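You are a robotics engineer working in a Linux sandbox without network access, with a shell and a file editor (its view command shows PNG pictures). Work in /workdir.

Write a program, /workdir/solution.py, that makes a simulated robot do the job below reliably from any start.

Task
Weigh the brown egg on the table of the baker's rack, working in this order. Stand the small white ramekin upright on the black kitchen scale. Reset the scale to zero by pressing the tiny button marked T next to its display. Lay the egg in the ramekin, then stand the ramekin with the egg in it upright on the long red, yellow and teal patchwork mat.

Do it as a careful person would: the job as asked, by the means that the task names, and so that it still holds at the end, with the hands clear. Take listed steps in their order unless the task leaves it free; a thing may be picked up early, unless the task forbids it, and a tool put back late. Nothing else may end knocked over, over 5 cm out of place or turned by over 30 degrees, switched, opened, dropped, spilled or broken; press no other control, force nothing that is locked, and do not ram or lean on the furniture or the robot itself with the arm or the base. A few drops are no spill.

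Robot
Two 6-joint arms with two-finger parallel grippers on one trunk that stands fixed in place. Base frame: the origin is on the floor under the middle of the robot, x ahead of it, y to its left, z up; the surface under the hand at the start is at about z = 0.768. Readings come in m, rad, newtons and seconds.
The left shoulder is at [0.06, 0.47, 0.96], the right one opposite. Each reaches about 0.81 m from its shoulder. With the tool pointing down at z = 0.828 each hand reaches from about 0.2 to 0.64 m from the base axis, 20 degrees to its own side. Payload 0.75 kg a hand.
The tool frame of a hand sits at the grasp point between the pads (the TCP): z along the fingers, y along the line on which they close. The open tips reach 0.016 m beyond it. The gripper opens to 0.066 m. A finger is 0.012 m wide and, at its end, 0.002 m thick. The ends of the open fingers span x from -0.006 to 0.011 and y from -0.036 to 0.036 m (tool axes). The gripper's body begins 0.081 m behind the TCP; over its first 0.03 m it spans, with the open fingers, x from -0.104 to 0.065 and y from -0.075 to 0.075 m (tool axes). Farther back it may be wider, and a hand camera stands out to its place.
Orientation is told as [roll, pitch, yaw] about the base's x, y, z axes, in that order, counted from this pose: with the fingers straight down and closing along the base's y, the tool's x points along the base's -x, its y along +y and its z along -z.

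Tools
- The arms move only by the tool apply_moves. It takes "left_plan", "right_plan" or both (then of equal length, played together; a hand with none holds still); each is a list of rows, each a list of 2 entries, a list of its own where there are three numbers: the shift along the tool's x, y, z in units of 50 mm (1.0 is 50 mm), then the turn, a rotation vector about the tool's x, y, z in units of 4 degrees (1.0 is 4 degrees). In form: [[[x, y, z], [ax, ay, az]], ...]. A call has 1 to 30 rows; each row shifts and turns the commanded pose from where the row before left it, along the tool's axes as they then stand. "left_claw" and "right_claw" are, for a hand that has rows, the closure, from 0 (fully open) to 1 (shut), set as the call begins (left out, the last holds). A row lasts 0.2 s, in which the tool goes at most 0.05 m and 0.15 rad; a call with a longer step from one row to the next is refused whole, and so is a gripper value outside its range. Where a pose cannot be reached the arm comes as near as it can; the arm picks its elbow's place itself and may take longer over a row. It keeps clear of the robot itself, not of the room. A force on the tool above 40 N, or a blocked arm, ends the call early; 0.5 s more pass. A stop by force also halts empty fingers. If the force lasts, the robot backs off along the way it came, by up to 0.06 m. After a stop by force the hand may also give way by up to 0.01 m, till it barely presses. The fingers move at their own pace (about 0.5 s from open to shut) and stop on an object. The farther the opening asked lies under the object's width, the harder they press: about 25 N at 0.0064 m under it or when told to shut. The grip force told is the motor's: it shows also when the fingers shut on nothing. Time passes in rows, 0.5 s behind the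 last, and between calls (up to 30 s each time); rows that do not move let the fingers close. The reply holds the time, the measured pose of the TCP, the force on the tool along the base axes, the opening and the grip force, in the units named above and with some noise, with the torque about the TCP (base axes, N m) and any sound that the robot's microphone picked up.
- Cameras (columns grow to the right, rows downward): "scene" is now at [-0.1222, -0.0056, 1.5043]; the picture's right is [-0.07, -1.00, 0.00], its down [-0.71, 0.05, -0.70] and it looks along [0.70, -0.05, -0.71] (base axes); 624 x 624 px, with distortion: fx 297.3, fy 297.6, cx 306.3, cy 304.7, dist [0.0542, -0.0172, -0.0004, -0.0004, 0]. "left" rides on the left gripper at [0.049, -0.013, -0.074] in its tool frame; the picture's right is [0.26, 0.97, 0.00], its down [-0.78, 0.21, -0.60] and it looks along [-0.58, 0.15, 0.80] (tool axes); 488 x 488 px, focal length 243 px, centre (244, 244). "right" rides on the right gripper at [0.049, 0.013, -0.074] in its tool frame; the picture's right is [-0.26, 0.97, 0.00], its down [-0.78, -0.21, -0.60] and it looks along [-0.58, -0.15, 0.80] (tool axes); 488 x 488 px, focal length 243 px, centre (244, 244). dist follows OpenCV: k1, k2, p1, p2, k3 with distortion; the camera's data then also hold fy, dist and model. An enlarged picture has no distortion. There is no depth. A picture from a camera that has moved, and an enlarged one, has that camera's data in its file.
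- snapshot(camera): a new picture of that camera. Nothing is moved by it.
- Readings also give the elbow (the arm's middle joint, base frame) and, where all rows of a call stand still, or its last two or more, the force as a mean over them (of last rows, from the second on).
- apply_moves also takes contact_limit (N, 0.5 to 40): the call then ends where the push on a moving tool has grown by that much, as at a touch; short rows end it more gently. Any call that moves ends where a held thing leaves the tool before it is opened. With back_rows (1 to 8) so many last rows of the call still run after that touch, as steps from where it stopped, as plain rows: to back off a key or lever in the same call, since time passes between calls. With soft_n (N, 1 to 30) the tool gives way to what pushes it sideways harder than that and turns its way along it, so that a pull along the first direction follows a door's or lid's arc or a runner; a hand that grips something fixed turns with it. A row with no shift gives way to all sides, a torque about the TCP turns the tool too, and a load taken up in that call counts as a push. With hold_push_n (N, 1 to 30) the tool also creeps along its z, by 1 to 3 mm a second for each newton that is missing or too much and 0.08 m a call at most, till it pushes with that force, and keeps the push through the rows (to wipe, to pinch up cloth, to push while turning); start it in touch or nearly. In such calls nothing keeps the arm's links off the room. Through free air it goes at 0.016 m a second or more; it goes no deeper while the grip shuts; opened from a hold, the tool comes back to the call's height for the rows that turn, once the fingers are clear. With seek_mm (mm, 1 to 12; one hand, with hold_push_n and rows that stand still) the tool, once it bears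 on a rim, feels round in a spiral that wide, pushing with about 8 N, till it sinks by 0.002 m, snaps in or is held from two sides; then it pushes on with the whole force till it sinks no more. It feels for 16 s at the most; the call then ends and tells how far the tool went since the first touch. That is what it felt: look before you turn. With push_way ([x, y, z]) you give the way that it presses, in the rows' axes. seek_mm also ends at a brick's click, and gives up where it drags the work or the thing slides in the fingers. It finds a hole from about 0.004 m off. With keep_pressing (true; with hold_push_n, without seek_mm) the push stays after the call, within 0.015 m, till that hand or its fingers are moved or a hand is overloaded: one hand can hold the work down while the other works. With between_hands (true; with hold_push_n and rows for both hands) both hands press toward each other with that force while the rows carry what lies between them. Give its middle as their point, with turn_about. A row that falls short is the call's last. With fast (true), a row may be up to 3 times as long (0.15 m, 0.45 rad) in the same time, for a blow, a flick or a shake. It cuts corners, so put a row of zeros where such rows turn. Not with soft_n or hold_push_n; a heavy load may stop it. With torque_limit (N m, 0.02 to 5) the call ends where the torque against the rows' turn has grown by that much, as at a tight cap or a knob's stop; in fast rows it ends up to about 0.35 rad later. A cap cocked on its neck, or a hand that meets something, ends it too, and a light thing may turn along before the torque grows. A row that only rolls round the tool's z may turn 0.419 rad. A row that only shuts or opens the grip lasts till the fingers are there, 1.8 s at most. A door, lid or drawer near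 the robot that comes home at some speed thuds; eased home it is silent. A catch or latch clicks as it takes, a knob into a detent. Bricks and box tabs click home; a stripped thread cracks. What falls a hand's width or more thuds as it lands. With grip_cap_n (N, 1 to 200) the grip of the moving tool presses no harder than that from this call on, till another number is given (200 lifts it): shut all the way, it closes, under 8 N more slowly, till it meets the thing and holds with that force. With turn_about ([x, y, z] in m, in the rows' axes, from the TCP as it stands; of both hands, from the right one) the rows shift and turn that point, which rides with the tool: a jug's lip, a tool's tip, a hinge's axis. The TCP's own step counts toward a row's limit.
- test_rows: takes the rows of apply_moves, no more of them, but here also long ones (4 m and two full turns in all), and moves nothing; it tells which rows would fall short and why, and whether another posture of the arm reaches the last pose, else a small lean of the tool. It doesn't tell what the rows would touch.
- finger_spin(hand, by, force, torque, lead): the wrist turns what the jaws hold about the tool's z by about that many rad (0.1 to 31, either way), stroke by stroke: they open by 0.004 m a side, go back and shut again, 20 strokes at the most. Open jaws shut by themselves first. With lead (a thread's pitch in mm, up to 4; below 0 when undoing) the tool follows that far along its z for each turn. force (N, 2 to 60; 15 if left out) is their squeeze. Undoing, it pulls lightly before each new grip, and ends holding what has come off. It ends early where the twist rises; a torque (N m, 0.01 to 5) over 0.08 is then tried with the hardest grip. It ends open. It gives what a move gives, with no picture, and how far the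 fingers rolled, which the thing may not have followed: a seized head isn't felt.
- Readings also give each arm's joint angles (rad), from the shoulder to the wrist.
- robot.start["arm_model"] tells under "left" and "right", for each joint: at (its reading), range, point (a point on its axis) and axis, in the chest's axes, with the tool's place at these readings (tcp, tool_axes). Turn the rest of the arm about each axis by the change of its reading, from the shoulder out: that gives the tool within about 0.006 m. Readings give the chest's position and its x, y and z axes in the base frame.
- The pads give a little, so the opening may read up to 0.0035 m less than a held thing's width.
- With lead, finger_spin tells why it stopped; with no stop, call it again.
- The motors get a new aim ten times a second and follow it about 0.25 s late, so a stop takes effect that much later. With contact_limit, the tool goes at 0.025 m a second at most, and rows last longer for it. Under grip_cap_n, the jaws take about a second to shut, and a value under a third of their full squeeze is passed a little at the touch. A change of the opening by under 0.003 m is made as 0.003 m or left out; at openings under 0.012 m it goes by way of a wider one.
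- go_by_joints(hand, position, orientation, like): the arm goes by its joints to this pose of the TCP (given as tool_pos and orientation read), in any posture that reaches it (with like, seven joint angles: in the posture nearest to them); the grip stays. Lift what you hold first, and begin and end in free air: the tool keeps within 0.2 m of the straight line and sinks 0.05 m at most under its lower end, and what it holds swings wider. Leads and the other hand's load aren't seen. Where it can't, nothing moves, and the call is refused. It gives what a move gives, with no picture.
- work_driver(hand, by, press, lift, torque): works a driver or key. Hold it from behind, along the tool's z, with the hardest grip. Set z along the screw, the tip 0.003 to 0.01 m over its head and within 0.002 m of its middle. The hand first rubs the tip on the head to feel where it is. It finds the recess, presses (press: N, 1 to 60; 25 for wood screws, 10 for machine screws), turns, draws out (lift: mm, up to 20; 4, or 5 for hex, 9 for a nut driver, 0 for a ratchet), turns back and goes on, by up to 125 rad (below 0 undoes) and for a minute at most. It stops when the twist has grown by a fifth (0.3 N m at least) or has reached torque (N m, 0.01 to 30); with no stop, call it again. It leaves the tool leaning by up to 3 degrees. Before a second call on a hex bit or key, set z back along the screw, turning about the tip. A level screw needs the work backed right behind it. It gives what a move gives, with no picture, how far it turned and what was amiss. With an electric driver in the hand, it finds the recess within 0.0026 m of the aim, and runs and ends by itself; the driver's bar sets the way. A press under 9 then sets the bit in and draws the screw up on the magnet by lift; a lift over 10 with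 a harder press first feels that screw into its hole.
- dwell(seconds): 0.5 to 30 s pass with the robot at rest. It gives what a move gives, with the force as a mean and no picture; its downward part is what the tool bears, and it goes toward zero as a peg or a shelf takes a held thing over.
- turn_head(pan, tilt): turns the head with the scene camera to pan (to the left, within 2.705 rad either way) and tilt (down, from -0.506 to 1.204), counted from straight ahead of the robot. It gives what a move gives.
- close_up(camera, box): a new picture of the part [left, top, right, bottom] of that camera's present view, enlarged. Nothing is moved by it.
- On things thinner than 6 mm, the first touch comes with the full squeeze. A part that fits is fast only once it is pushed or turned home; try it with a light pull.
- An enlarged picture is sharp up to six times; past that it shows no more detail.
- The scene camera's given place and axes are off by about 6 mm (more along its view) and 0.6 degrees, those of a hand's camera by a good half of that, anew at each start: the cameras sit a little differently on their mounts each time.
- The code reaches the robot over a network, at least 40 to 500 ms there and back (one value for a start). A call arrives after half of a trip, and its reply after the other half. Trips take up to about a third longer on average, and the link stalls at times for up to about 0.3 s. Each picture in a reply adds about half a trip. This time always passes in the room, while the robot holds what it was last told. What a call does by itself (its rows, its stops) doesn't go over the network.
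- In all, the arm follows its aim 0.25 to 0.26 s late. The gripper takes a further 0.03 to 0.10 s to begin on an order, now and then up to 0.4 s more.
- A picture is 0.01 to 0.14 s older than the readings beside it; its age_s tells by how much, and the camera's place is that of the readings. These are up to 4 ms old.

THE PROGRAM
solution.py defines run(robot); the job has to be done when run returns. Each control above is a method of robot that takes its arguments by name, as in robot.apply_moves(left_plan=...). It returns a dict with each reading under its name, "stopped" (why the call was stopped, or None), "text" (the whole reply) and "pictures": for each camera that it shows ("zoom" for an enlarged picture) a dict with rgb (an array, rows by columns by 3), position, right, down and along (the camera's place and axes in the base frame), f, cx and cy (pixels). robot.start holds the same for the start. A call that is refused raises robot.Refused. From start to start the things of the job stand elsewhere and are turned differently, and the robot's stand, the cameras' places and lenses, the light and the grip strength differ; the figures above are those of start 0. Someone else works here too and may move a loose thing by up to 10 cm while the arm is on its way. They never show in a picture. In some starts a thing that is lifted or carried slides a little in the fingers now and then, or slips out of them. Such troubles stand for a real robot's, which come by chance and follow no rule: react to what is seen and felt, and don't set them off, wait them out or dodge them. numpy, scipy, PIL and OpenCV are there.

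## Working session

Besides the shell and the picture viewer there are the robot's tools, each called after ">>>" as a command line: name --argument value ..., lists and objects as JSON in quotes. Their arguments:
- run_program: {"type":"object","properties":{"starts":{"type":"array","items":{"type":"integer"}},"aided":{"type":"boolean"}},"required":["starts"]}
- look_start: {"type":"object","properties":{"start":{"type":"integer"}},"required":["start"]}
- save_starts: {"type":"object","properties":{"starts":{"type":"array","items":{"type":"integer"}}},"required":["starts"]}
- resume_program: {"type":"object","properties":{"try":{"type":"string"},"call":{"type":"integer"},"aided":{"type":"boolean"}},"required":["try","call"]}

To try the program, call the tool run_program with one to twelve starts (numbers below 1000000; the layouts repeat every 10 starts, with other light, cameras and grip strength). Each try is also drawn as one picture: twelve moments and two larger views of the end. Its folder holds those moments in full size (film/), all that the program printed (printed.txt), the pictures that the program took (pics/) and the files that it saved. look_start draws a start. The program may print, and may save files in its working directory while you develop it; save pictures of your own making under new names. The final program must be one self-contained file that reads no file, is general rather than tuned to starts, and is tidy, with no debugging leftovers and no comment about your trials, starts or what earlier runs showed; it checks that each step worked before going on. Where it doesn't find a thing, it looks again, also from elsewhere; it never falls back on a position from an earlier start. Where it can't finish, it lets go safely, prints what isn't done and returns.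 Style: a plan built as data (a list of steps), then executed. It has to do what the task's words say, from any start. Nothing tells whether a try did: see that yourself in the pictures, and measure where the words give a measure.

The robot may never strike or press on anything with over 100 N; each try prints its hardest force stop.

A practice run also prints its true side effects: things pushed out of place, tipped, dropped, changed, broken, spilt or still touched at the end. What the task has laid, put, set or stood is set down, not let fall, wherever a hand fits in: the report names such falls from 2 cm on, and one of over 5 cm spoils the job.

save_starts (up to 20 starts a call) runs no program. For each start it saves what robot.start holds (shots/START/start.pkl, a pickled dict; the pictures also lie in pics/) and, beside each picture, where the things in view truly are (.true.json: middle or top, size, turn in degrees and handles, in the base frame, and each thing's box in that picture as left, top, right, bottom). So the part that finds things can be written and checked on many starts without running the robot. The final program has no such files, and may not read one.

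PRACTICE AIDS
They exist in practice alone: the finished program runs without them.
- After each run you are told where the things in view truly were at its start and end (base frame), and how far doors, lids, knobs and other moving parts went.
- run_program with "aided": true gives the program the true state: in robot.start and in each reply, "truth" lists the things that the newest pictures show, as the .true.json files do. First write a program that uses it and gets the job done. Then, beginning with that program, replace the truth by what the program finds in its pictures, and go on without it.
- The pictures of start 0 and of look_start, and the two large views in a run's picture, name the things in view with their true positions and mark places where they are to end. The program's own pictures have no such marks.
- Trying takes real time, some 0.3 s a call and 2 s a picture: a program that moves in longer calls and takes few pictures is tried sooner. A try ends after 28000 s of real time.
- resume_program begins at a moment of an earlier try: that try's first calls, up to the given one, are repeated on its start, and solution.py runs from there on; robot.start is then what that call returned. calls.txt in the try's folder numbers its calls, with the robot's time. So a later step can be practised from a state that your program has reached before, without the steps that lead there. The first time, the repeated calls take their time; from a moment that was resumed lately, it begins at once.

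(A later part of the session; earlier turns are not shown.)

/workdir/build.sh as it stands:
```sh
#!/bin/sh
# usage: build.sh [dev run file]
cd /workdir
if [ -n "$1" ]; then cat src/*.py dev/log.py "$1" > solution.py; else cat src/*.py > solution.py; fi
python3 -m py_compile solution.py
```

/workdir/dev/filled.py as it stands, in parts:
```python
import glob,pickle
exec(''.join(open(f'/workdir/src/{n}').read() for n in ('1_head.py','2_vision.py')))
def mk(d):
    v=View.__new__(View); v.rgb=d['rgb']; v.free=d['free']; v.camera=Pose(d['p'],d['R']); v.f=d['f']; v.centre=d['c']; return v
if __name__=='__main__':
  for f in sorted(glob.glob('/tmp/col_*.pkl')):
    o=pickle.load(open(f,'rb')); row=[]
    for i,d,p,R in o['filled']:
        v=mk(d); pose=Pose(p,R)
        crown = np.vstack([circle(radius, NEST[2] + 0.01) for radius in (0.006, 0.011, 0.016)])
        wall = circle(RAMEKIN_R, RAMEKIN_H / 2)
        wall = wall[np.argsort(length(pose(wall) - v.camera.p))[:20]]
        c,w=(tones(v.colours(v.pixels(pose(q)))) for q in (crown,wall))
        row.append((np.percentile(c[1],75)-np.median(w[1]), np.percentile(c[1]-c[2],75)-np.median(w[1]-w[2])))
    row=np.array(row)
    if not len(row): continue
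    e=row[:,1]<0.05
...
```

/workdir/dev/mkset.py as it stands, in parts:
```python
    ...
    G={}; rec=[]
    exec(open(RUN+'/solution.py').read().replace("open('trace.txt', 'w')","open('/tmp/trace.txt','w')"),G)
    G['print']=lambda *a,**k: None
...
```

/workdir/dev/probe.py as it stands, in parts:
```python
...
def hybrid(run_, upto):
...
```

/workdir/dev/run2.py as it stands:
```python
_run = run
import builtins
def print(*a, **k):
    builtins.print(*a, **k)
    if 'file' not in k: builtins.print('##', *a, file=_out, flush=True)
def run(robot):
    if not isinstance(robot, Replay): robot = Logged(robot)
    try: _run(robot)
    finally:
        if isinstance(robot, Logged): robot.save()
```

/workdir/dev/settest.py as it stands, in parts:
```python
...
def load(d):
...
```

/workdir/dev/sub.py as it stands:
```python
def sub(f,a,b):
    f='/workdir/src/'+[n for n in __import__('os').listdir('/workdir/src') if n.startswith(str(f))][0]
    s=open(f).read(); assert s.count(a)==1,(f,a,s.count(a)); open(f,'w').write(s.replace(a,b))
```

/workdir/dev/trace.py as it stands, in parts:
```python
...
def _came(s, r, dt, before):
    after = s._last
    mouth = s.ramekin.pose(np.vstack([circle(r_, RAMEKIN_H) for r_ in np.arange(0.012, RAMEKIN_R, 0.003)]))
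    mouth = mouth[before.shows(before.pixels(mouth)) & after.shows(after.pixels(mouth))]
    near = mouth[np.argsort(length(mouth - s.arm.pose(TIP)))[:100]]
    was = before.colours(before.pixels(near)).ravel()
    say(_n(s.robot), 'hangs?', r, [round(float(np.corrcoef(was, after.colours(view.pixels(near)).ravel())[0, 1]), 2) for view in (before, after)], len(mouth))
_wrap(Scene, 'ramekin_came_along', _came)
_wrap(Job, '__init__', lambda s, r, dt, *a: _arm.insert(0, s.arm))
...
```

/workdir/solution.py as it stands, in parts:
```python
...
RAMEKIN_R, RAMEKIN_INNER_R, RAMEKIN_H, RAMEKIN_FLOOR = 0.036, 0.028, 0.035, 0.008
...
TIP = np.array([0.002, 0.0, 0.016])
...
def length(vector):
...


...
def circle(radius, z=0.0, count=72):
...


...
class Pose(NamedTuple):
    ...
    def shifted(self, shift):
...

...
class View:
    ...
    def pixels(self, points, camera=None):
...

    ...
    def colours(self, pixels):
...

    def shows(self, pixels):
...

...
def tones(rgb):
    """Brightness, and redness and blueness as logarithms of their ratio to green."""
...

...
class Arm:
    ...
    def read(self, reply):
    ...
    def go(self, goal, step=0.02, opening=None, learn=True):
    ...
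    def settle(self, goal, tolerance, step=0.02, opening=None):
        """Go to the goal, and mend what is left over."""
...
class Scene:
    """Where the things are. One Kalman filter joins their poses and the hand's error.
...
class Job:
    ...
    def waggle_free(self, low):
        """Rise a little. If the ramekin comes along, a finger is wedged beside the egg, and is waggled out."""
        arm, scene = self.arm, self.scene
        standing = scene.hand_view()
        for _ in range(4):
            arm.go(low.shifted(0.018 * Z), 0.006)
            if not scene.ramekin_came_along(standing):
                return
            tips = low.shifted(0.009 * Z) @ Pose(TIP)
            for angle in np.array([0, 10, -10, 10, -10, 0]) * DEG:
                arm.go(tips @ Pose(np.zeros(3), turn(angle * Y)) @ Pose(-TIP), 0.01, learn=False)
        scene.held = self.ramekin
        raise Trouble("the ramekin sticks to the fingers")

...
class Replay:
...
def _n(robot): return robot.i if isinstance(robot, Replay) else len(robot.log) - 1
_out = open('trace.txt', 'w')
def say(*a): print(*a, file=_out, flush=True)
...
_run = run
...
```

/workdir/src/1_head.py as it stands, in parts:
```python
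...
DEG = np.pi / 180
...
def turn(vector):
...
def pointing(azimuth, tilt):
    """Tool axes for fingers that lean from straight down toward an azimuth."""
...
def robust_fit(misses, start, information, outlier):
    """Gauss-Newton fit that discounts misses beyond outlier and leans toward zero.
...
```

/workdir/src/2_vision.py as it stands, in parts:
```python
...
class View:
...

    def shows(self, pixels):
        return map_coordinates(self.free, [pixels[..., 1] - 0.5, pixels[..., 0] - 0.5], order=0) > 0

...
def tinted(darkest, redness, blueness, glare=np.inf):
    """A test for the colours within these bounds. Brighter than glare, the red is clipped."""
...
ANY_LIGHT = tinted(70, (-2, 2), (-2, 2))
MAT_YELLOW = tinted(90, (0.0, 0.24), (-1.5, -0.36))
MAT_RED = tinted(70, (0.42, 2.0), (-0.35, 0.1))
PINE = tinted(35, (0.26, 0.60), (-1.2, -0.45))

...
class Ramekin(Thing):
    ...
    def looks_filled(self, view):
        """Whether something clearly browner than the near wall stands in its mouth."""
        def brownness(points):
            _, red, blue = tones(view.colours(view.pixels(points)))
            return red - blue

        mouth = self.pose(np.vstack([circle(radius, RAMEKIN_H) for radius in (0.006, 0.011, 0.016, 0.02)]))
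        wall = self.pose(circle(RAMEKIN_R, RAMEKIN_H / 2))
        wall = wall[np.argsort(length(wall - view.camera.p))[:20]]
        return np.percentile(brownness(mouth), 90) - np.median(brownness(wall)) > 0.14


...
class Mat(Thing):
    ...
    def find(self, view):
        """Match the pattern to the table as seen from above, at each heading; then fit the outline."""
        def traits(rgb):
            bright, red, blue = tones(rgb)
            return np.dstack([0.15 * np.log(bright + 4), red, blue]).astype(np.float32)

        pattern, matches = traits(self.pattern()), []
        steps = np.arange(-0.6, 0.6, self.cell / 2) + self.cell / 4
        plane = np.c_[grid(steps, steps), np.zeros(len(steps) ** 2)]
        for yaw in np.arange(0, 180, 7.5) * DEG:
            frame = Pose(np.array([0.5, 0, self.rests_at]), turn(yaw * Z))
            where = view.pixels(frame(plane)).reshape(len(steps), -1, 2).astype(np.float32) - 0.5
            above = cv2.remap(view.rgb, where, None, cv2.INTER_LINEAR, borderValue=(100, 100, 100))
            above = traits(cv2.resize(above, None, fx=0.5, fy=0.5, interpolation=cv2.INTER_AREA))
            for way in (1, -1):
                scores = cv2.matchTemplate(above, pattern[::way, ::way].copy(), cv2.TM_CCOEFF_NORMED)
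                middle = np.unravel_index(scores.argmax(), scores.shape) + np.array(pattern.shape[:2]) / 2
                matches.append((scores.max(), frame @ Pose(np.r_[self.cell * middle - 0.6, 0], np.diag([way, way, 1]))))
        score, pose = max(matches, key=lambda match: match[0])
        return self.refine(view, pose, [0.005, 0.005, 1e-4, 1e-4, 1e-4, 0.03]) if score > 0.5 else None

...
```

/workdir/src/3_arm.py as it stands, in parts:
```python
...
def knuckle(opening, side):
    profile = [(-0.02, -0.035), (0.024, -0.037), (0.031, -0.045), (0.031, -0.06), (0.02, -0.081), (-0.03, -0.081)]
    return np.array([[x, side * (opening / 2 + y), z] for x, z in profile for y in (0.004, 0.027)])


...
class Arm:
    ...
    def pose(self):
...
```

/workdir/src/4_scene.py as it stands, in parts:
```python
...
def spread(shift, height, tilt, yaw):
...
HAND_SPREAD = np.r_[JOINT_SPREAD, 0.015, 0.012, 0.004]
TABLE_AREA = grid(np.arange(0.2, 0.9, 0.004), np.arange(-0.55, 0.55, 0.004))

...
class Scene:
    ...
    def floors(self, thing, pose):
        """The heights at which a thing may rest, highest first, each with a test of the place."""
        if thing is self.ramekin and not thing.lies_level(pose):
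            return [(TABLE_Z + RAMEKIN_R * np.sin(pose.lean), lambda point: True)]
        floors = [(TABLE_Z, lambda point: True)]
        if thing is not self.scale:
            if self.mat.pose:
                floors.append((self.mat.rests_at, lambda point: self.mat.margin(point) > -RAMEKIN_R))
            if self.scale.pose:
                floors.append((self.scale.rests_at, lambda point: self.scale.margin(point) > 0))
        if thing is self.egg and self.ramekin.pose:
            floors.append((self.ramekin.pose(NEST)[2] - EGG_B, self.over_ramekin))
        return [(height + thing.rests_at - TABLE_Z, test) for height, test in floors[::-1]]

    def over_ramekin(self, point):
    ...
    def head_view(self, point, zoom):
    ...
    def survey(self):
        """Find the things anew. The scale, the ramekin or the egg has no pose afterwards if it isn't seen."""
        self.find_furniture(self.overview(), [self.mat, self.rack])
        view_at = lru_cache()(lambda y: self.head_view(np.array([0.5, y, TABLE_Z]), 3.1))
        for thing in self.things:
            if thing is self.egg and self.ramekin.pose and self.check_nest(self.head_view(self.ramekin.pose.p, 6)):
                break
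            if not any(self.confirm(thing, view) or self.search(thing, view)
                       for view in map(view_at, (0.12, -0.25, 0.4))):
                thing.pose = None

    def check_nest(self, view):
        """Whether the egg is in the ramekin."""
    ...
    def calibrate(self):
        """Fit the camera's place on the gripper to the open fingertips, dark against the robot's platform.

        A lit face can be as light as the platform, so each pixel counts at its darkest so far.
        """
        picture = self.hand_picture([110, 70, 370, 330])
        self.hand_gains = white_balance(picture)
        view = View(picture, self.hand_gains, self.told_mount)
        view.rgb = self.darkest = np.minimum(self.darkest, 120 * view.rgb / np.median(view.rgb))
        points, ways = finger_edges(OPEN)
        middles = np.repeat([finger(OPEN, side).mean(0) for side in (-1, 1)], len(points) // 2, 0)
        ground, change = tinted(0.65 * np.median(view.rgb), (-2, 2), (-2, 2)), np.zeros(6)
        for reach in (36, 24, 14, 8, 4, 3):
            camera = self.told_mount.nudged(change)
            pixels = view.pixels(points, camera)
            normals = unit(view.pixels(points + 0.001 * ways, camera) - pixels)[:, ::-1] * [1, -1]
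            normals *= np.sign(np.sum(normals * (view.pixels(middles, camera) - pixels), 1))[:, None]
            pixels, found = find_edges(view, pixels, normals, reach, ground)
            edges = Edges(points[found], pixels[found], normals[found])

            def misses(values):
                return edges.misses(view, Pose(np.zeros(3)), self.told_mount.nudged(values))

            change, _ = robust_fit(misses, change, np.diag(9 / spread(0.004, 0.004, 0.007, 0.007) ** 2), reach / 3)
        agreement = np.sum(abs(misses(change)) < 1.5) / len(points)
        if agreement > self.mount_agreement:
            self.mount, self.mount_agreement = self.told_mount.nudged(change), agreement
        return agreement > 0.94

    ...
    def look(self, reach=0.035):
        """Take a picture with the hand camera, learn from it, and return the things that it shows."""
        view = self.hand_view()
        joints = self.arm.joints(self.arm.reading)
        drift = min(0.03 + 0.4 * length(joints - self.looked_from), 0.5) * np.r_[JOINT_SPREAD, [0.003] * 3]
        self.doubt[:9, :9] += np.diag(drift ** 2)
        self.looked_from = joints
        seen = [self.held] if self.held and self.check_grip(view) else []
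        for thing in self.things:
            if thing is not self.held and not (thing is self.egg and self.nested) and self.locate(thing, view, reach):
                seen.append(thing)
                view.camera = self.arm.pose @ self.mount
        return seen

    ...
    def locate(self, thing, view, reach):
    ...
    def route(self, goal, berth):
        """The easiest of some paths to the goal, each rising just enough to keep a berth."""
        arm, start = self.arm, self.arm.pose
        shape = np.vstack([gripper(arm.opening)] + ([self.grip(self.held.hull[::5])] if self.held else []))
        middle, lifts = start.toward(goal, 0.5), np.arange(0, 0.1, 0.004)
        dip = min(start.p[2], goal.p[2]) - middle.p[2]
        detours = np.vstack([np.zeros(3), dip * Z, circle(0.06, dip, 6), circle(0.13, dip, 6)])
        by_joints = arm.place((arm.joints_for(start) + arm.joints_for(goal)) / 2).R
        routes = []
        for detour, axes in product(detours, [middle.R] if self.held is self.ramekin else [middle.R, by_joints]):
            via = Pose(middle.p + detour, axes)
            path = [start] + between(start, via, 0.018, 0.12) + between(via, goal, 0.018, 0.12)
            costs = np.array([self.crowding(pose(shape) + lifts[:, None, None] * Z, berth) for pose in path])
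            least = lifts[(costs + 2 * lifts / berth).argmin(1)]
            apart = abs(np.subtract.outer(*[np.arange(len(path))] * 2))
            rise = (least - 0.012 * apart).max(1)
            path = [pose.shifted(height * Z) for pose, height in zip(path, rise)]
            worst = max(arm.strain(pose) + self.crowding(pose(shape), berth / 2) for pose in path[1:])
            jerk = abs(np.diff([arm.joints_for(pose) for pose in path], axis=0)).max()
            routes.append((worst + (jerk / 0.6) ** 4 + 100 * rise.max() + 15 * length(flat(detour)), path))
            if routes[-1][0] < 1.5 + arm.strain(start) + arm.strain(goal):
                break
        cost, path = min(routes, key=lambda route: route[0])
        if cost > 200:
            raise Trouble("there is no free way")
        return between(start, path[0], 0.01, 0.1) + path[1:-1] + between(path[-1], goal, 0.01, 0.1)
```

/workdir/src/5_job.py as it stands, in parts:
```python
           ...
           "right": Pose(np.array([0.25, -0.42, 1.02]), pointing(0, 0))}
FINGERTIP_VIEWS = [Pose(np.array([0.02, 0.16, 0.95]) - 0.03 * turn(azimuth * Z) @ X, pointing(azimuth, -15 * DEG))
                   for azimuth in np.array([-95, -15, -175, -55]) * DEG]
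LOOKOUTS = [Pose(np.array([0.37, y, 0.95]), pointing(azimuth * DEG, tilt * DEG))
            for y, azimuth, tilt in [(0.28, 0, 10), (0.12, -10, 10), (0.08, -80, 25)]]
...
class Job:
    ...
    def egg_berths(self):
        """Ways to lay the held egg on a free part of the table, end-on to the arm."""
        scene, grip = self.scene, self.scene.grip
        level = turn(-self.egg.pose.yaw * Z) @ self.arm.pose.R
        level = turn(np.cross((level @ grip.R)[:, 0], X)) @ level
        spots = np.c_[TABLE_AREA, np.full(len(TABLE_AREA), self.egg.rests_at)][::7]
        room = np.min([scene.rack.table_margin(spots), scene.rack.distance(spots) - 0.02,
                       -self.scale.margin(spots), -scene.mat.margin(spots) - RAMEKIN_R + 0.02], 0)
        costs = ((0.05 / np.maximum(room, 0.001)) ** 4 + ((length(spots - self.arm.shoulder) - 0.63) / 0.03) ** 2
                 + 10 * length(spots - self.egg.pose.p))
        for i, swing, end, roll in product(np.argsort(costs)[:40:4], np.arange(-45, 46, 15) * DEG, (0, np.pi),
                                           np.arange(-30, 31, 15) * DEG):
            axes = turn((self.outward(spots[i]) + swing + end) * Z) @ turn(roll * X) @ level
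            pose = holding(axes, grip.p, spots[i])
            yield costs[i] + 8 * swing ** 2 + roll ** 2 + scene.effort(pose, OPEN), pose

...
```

View /workdir/m0.png

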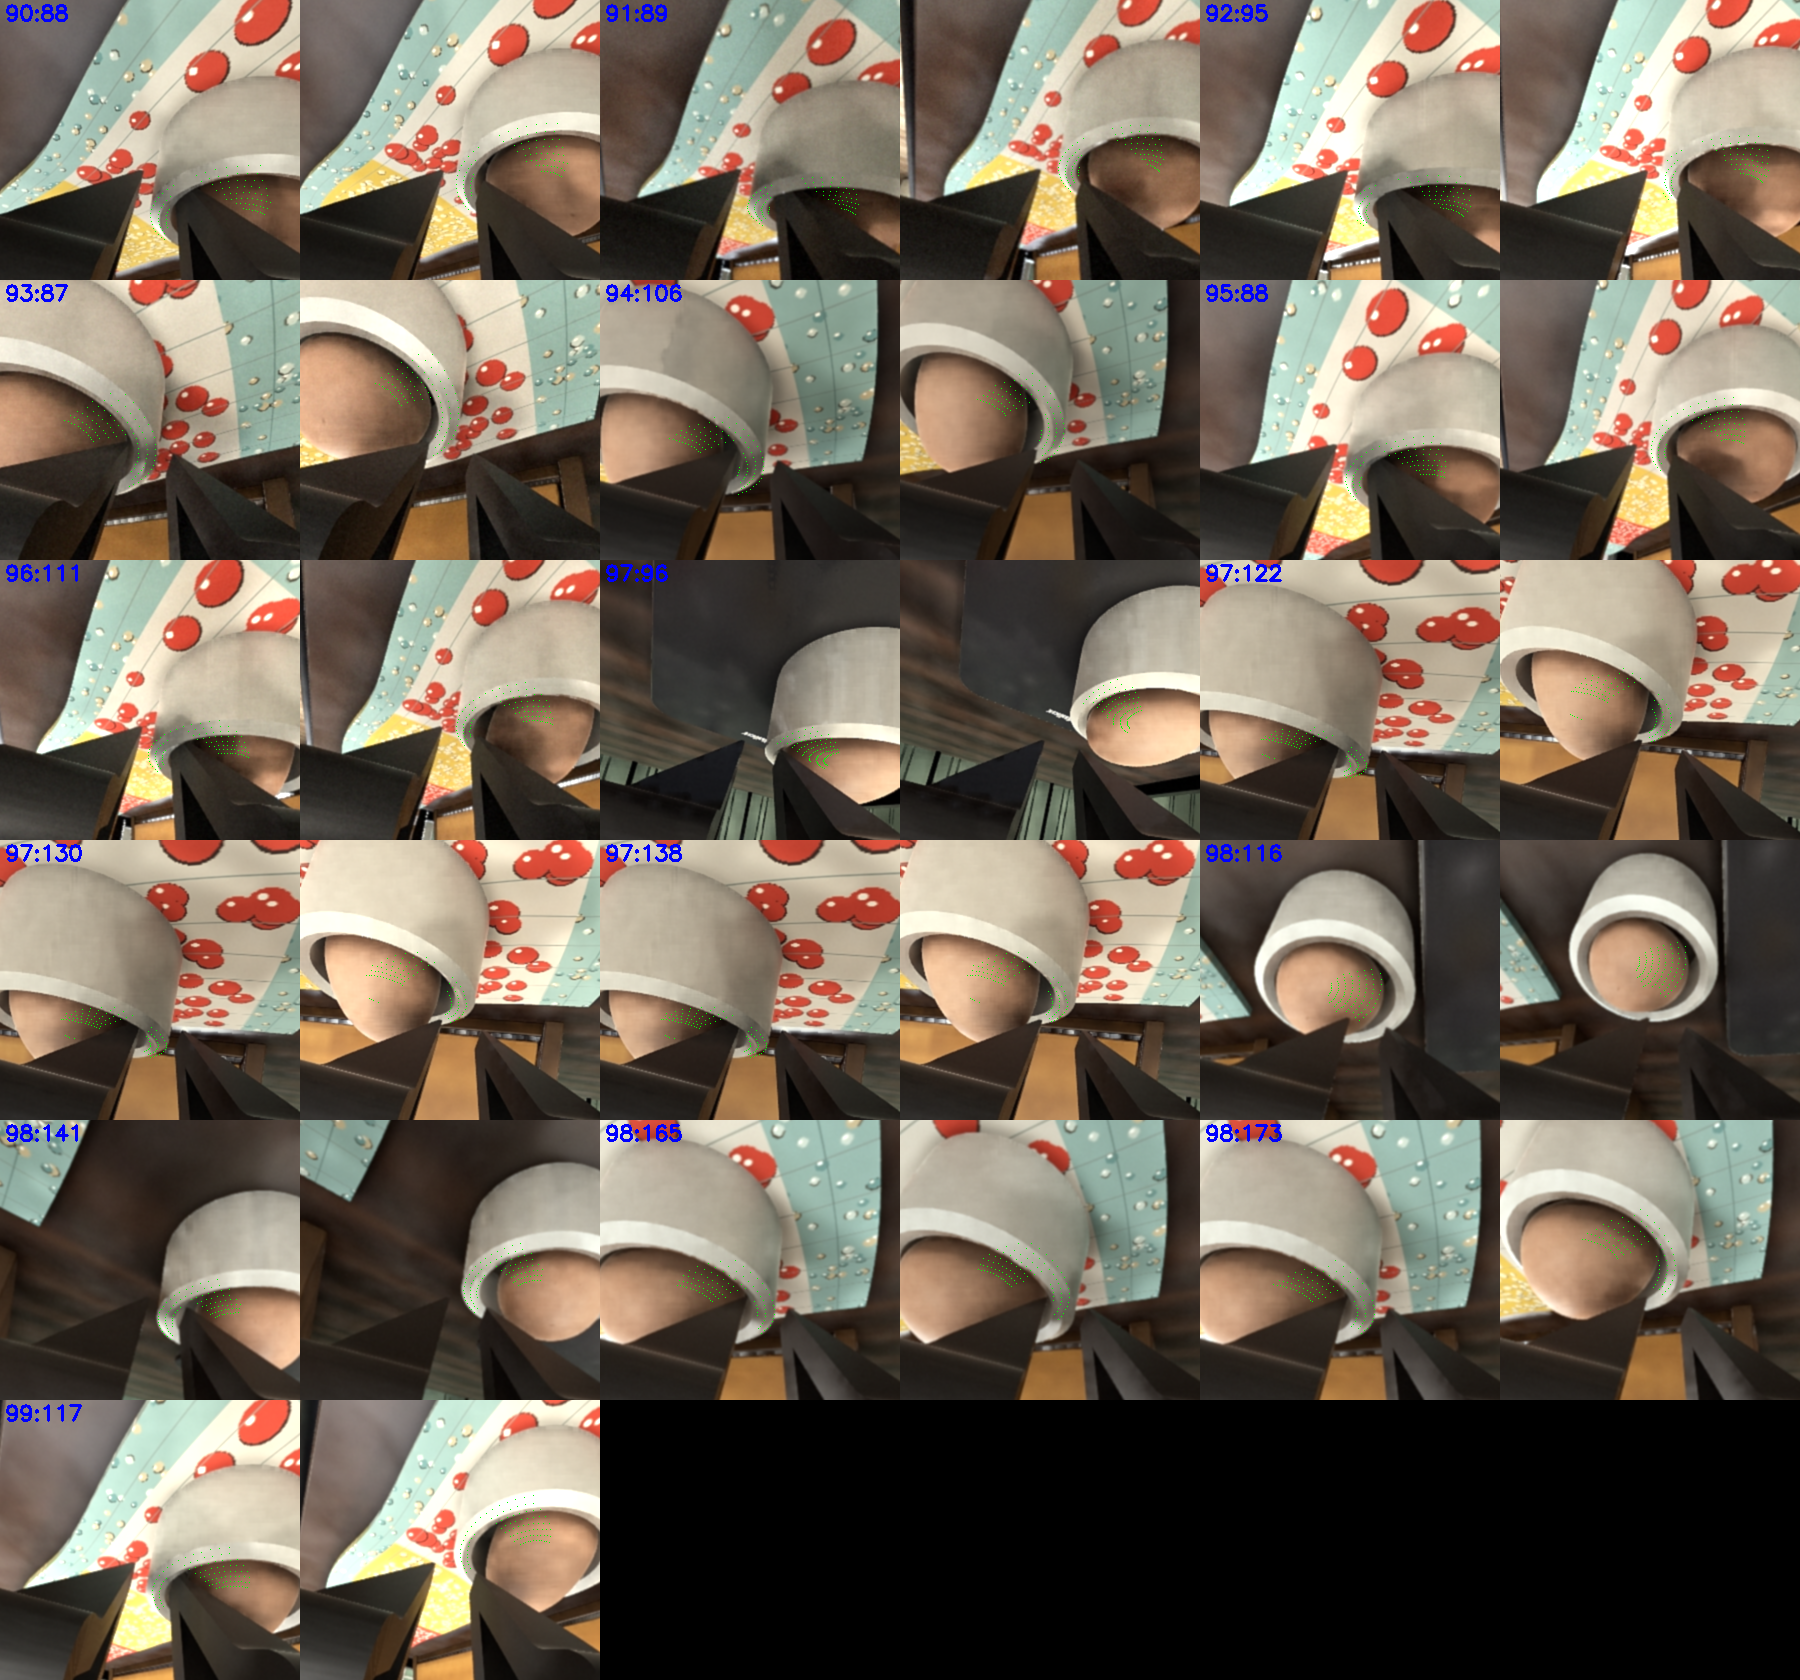

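```bash
cd /workdir; cat > t.py <<'EOF'
import builtins,pickle
src=open('runs/033_start82/solution.py').read().replace("open('trace.txt', 'w')","open('/tmp/trace.txt','w')").replace("run=hybrid('runs/028_start82',155)","")
exec(src.replace("len(self.scene.robot.log)<150","self.scene.robot.i<150"))
print=lambda *a,**k: None
out={'filled':[],'hang':[]}
def vd(v): return dict(rgb=v.rgb,free=v.free,p=v.camera.p,R=v.camera.R,f=v.f,c=v.centre)
ca=Scene.ramekin_came_along
def came(s,before):
    r=ca(s,before); out['hang'].append((s.robot.i,vd(before),vd(s._last),tuple(s.ramekin.pose),tuple(s.arm.pose),tuple(s.mount),tuple(s.grip))); return r
Scene.ramekin_came_along=came
try: _run(Replay('runs/033_start82'))
except (Replay.End,Done) as e: pass
pickle.dump(out,open('/tmp/col_033_start82.pkl','wb'))
EOF
python3 t.py
cat > t.py <<'EOF'
__name__='x'
exec(open('dev/filled.py').read())
def brown(c): _,r,b=tones(c); return r-b
for f in sorted(glob.glob('/tmp/col_03[34]*.pkl')):
    o=pickle.load(open(f,'rb'))
    for i,a,b,ram,arm,mount,grip in o['hang']:
        A,B,ram,arm=mk(a),mk(b),Pose(*ram),Pose(*arm); row=[]
        for r0,n in ((0.012,100),(0.012,160),(0.021,100)):
            mouth = ram(np.vstack([circle(r, RAMEKIN_H) for r in np.arange(r0, RAMEKIN_R, 0.003)]))
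            mouth = mouth[A.shows(A.pixels(mouth)) & B.shows(B.pixels(mouth))]
            near = mouth[np.argsort(length(mouth - arm(TIP)))[:n]]
            for feat in (brown, lambda c: np.log(c[:,2]+4)):
                was=feat(A.colours(A.pixels(near)))
                row.append('%5.2f %5.2f'%tuple(np.corrcoef(was,feat(B.colours(v.pixels(near))))[0,1] for v in (A,B)))
        print(f[-6:-4],'%3d'%i,' | '.join(row))
EOF
python3 t.py
```

```text
82 159  0.88 -0.67 |  0.67 -0.52 |  0.75 -0.03 |  0.50 -0.37 |  0.65 -0.51 |  0.42 -0.30
82 167  0.56  0.97 | -0.39  0.90 |  0.36  0.93 | -0.13  0.85 |  0.23  0.92 | -0.22  0.86
90  88  0.26  0.95 |  0.54  0.95 |  0.27  0.96 |  0.53  0.93 |  0.23  0.94 |  0.46  0.94
91  89  0.05  0.83 |  0.70  0.79 | -0.14  0.88 |  0.53  0.80 |  0.04  0.84 |  0.58  0.84
92  95  0.30  0.98 |  0.74  0.94 |  0.19  0.98 |  0.60  0.91 |  0.26  0.98 |  0.64  0.94
93  87  0.49  0.97 | -0.08  0.91 |  0.37  0.98 | -0.02  0.93 |  0.30  0.97 | -0.17  0.93
94 106  0.13  0.87 | -0.06  0.67 |  0.05  0.89 |  0.22  0.74 |  0.05  0.86 |  0.04  0.71
95  88  0.35  0.99 |  0.70  0.91 |  0.30  0.99 |  0.65  0.90 |  0.26  0.99 |  0.57  0.94
96 111  0.25  0.81 |  0.62  0.78 |  0.17  0.82 |  0.54  0.71 |  0.20  0.75 |  0.44  0.73
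97  96 -0.18  0.96 | -0.25  0.90 | -0.19  0.91 | -0.21  0.79 |  0.01  0.92 |  0.05  0.82
97 122 -0.39  0.54 | -0.01  0.18 | -0.24  0.48 |  0.10  0.34 | -0.14  0.39 |  0.05  0.25
97 130 -0.29  0.62 |  0.13  0.25 | -0.19  0.57 |  0.27  0.41 | -0.09  0.48 |  0.17  0.30
97 138 -0.32  0.59 |  0.15  0.36 | -0.21  0.54 |  0.30  0.48 | -0.11  0.45 |  0.18  0.35
98 116 -0.29  0.84 |  0.27  0.93 | -0.16  0.81 |  0.41  0.90 | -0.16  0.88 | -0.02  0.88
98 141  0.70  0.99 | -0.29  0.94 |  0.55  0.99 | -0.11  0.92 |  0.46  0.99 | -0.27  0.95
98 165  0.90  0.79 |  0.80  0.56 |  0.88  0.79 |  0.78  0.59 |  0.80  0.66 |  0.65  0.47
98 173  0.07  0.84 | -0.16  0.48 | -0.03  0.84 |  0.01  0.56 | -0.04  0.82 | -0.14  0.65
99 117  0.09  0.99 |  0.27  0.91 | -0.02  0.99 |  0.16  0.92 | -0.06  0.99 |  0.12  0.96
```

```bash
cd /workdir; cat > t.py <<'EOF'
exec(open('dev/sub.py').read())
sub(2, '''        def brownness(points):
            _, red, blue = tones(view.colours(view.pixels(points)))
            return red - blue

''', '')
sub(2, '''        return np.percentile(brownness(mouth), 90) - np.median(brownness(wall)) > 0.14
''', '''        mouth, wall = (view.brownness(view.pixels(points)) for points in (mouth, wall))
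        return np.percentile(mouth, 90) - np.median(wall) > 0.14
''')
sub(2, '''    def shows(self, pixels):''', '''    def brownness(self, pixels):
        """What tells the egg from the china, in shade and in glare."""
        _, red, blue = tones(self.colours(pixels))
        return red - blue

    def shows(self, pixels):''')
sub(4, '''        was = before.colours(before.pixels(near)).ravel()
        came, stayed = (np.corrcoef(was, after.colours(view.pixels(near)).ravel())[0, 1] for view in (before, after))
''', '''        was = before.brownness(before.pixels(near))
        came, stayed = (np.corrcoef(was, after.brownness(view.pixels(near)))[0, 1] for view in (before, after))
''')
sub(5, '''            arm.go(low.shifted(0.018 * Z), 0.006)
''', '''            arm.settle(low.shifted(0.018 * Z), 0.004, 0.006)
''')
sub(2, '''MAT_YELLOW = tinted(90, (0.0, 0.24), (-1.5, -0.36))
MAT_RED = tinted(70, (0.42, 2.0), (-0.35, 0.1))
''', '')
s=open('dev/trace.py').read()
s=s.replace("before.colours(before.pixels(near)).ravel()","before.brownness(before.pixels(near))").replace("after.colours(view.pixels(near)).ravel()","after.brownness(view.pixels(near))")
open('dev/trace.py','w').write(s)
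EOF
python3 t.py; sed -n 196,226p src/2_vision.py; ./build.sh; awk 'length>112 {print FILENAME": "FNR": "length}' src/*.py; python3 - <<'EOF'
import ast,re,collections
s=open('/workdir/solution.py').read()
t=ast.parse(s)
names=set()
for n in ast.walk(t):
    if isinstance(n,(ast.FunctionDef,ast.ClassDef)): names.add(n.name)
    if isinstance(n,ast.Name) and isinstance(n.ctx,ast.Store): names.add(n.id)
    if isinstance(n,ast.Attribute) and isinstance(n.ctx,ast.Store): names.add(n.attr)
    if isinstance(n,ast.alias): names.add(n.asname or n.name)
print([n for n in names if len(re.findall(r'\b'+n+r'\b',s))<2])
EOF
python3 -m pyflakes solution.py 2>&1 | head
```

```text
        return Sighting(pose, visible, agreement / max(count, 1))

    def likeness(self, view, model, places):
        """For each place, how well the picture there matches the outline that the model pose has."""
        points, normals = self.outline(view, model)
        anchor = model(self.middle)
        shape = (view.pixels(model(points)) - view.pixels(anchor))[::2] * view.depth(anchor)
        across = normals[::2] * self.band * view.f
        anchors = places + (anchor - model.p)
        centres, depths = view.pixels(anchors)[:, None], view.depth(anchors)[:, None, None]
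        inner, outer = centres + (shape - across) / depths, centres + (shape + across) / depths
        shown = view.shows(inner) & view.shows(outer)
        inside = view.colours(inner)
        fits = shown * type(self).colour(inside) * contrast(inside, view.colours(outer))
        return fits.sum(1) / np.maximum(shown.sum(1) + 3, 16)

    def spot(self, view, models, places, spread, others=()):
        """The best sighting of the thing at any of the places, turned like one of the models."""
        places = places[view.depth(places) > 0.04]
        if not len(places) or view.depth(models[0].p) < 0.04:
            return None
        scores = np.array([self.likeness(view, model, places) for model in models])
        sightings = []
        while len(sightings) < 6 and scores.max() > 0.4:
            m, i = np.unravel_index(scores.argmax(), scores.shape)
            scores[:, length(places - places[i]) < 0.02] = 0
            sighting = self.best_turn(view, Pose(places[i], models[m].R), spread, others)
            sightings.append(sighting)
            if self.credible(view, sighting, others) and sighting.support > 0.75:
                break
        return self.surest([s for s in sightings if self.credible(view, s, others)])
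src/2_vision.py: 462: 120
src/3_arm.py: 14: 114
src/4_scene.py: 135: 115
src/4_scene.py: 223: 115
src/4_scene.py: 253: 118
src/4_scene.py: 342: 113
src/5_job.py: 7: 114
src/5_job.py: 351: 113
['__call__', '__matmul__']
python3.13: No module named pyflakes
```

```bash
cd /workdir; cat > t.py <<'EOF'
exec(open('dev/sub.py').read())
sub(2, '''                matches.append((scores.max(), frame @ Pose(np.r_[self.cell * middle - 0.6, 0], np.diag([way, way, 1]))))
''', '''                place = Pose(np.r_[self.cell * middle - 0.6, 0], np.diag([way, way, 1]))
                matches.append((scores.max(), frame @ place))
''')
sub(3, '''    profile = [(-0.02, -0.035), (0.024, -0.037), (0.031, -0.045), (0.031, -0.06), (0.02, -0.081), (-0.03, -0.081)]
''', '''    profile = [(-0.02, -0.035), (0.024, -0.037), (0.031, -0.045),
               (0.031, -0.06), (0.02, -0.081), (-0.03, -0.081)]
''')
sub(4, '''            if thing is self.egg and self.ramekin.pose and self.check_nest(self.head_view(self.ramekin.pose.p, 6)):
                break
''', '''            if thing is self.egg and self.ramekin.pose:
                if self.check_nest(self.head_view(self.ramekin.pose.p, 6)):
                    break
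''')
sub(4, '''            change, _ = robust_fit(misses, change, np.diag(9 / spread(0.004, 0.004, 0.007, 0.007) ** 2), reach / 3)
''', '''            change, _ = robust_fit(misses, change, np.diag((3 / MOUNT_SPREAD) ** 2), reach / 3)
''')
sub(4, '''TABLE_AREA = grid''', '''MOUNT_SPREAD = spread(0.004, 0.004, 0.007, 0.007)
TABLE_AREA = grid''')
sub(4, '''            if thing is not self.held and not (thing is self.egg and self.nested) and self.locate(thing, view, reach):
''', '''            carried = thing is self.held or (thing is self.egg and self.nested)
            if not carried and self.locate(thing, view, reach):
''')
sub(4, '''        for detour, axes in product(detours, [middle.R] if self.held is self.ramekin else [middle.R, by_joints]):
''', '''        attitudes = [middle.R] if self.held is self.ramekin else [middle.R, by_joints]
        for detour, axes in product(detours, attitudes):
''')
sub(5, '''FINGERTIP_VIEWS = [Pose(np.array([0.02, 0.16, 0.95]) - 0.03 * turn(azimuth * Z) @ X, pointing(azimuth, -15 * DEG))
                   for azimuth in np.array([-95, -15, -175, -55]) * DEG]
''', '''OVER_PLATFORM = np.array([0.02, 0.16, 0.95])
FINGERTIP_VIEWS = [Pose(OVER_PLATFORM - 0.03 * turn(azimuth * Z) @ X, pointing(azimuth, -15 * DEG))
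                   for azimuth in np.array([-95, -15, -175, -55]) * DEG]
''')
sub(5, '''        costs = ((0.05 / np.maximum(room, 0.001)) ** 4 + ((length(spots - self.arm.shoulder) - 0.63) / 0.03) ** 2
                 + 10 * length(spots - self.egg.pose.p))
''', '''        costs = ((0.05 / np.maximum(room, 0.001)) ** 4 + 10 * length(spots - self.egg.pose.p)
                 + ((length(spots - self.arm.shoulder) - 0.63) / 0.03) ** 2)
''')
EOF
python3 t.py; cat dev/trace.py dev/run2.py > dev/cur.py; ./build.sh dev/cur.py
```

```text
(no output)
```

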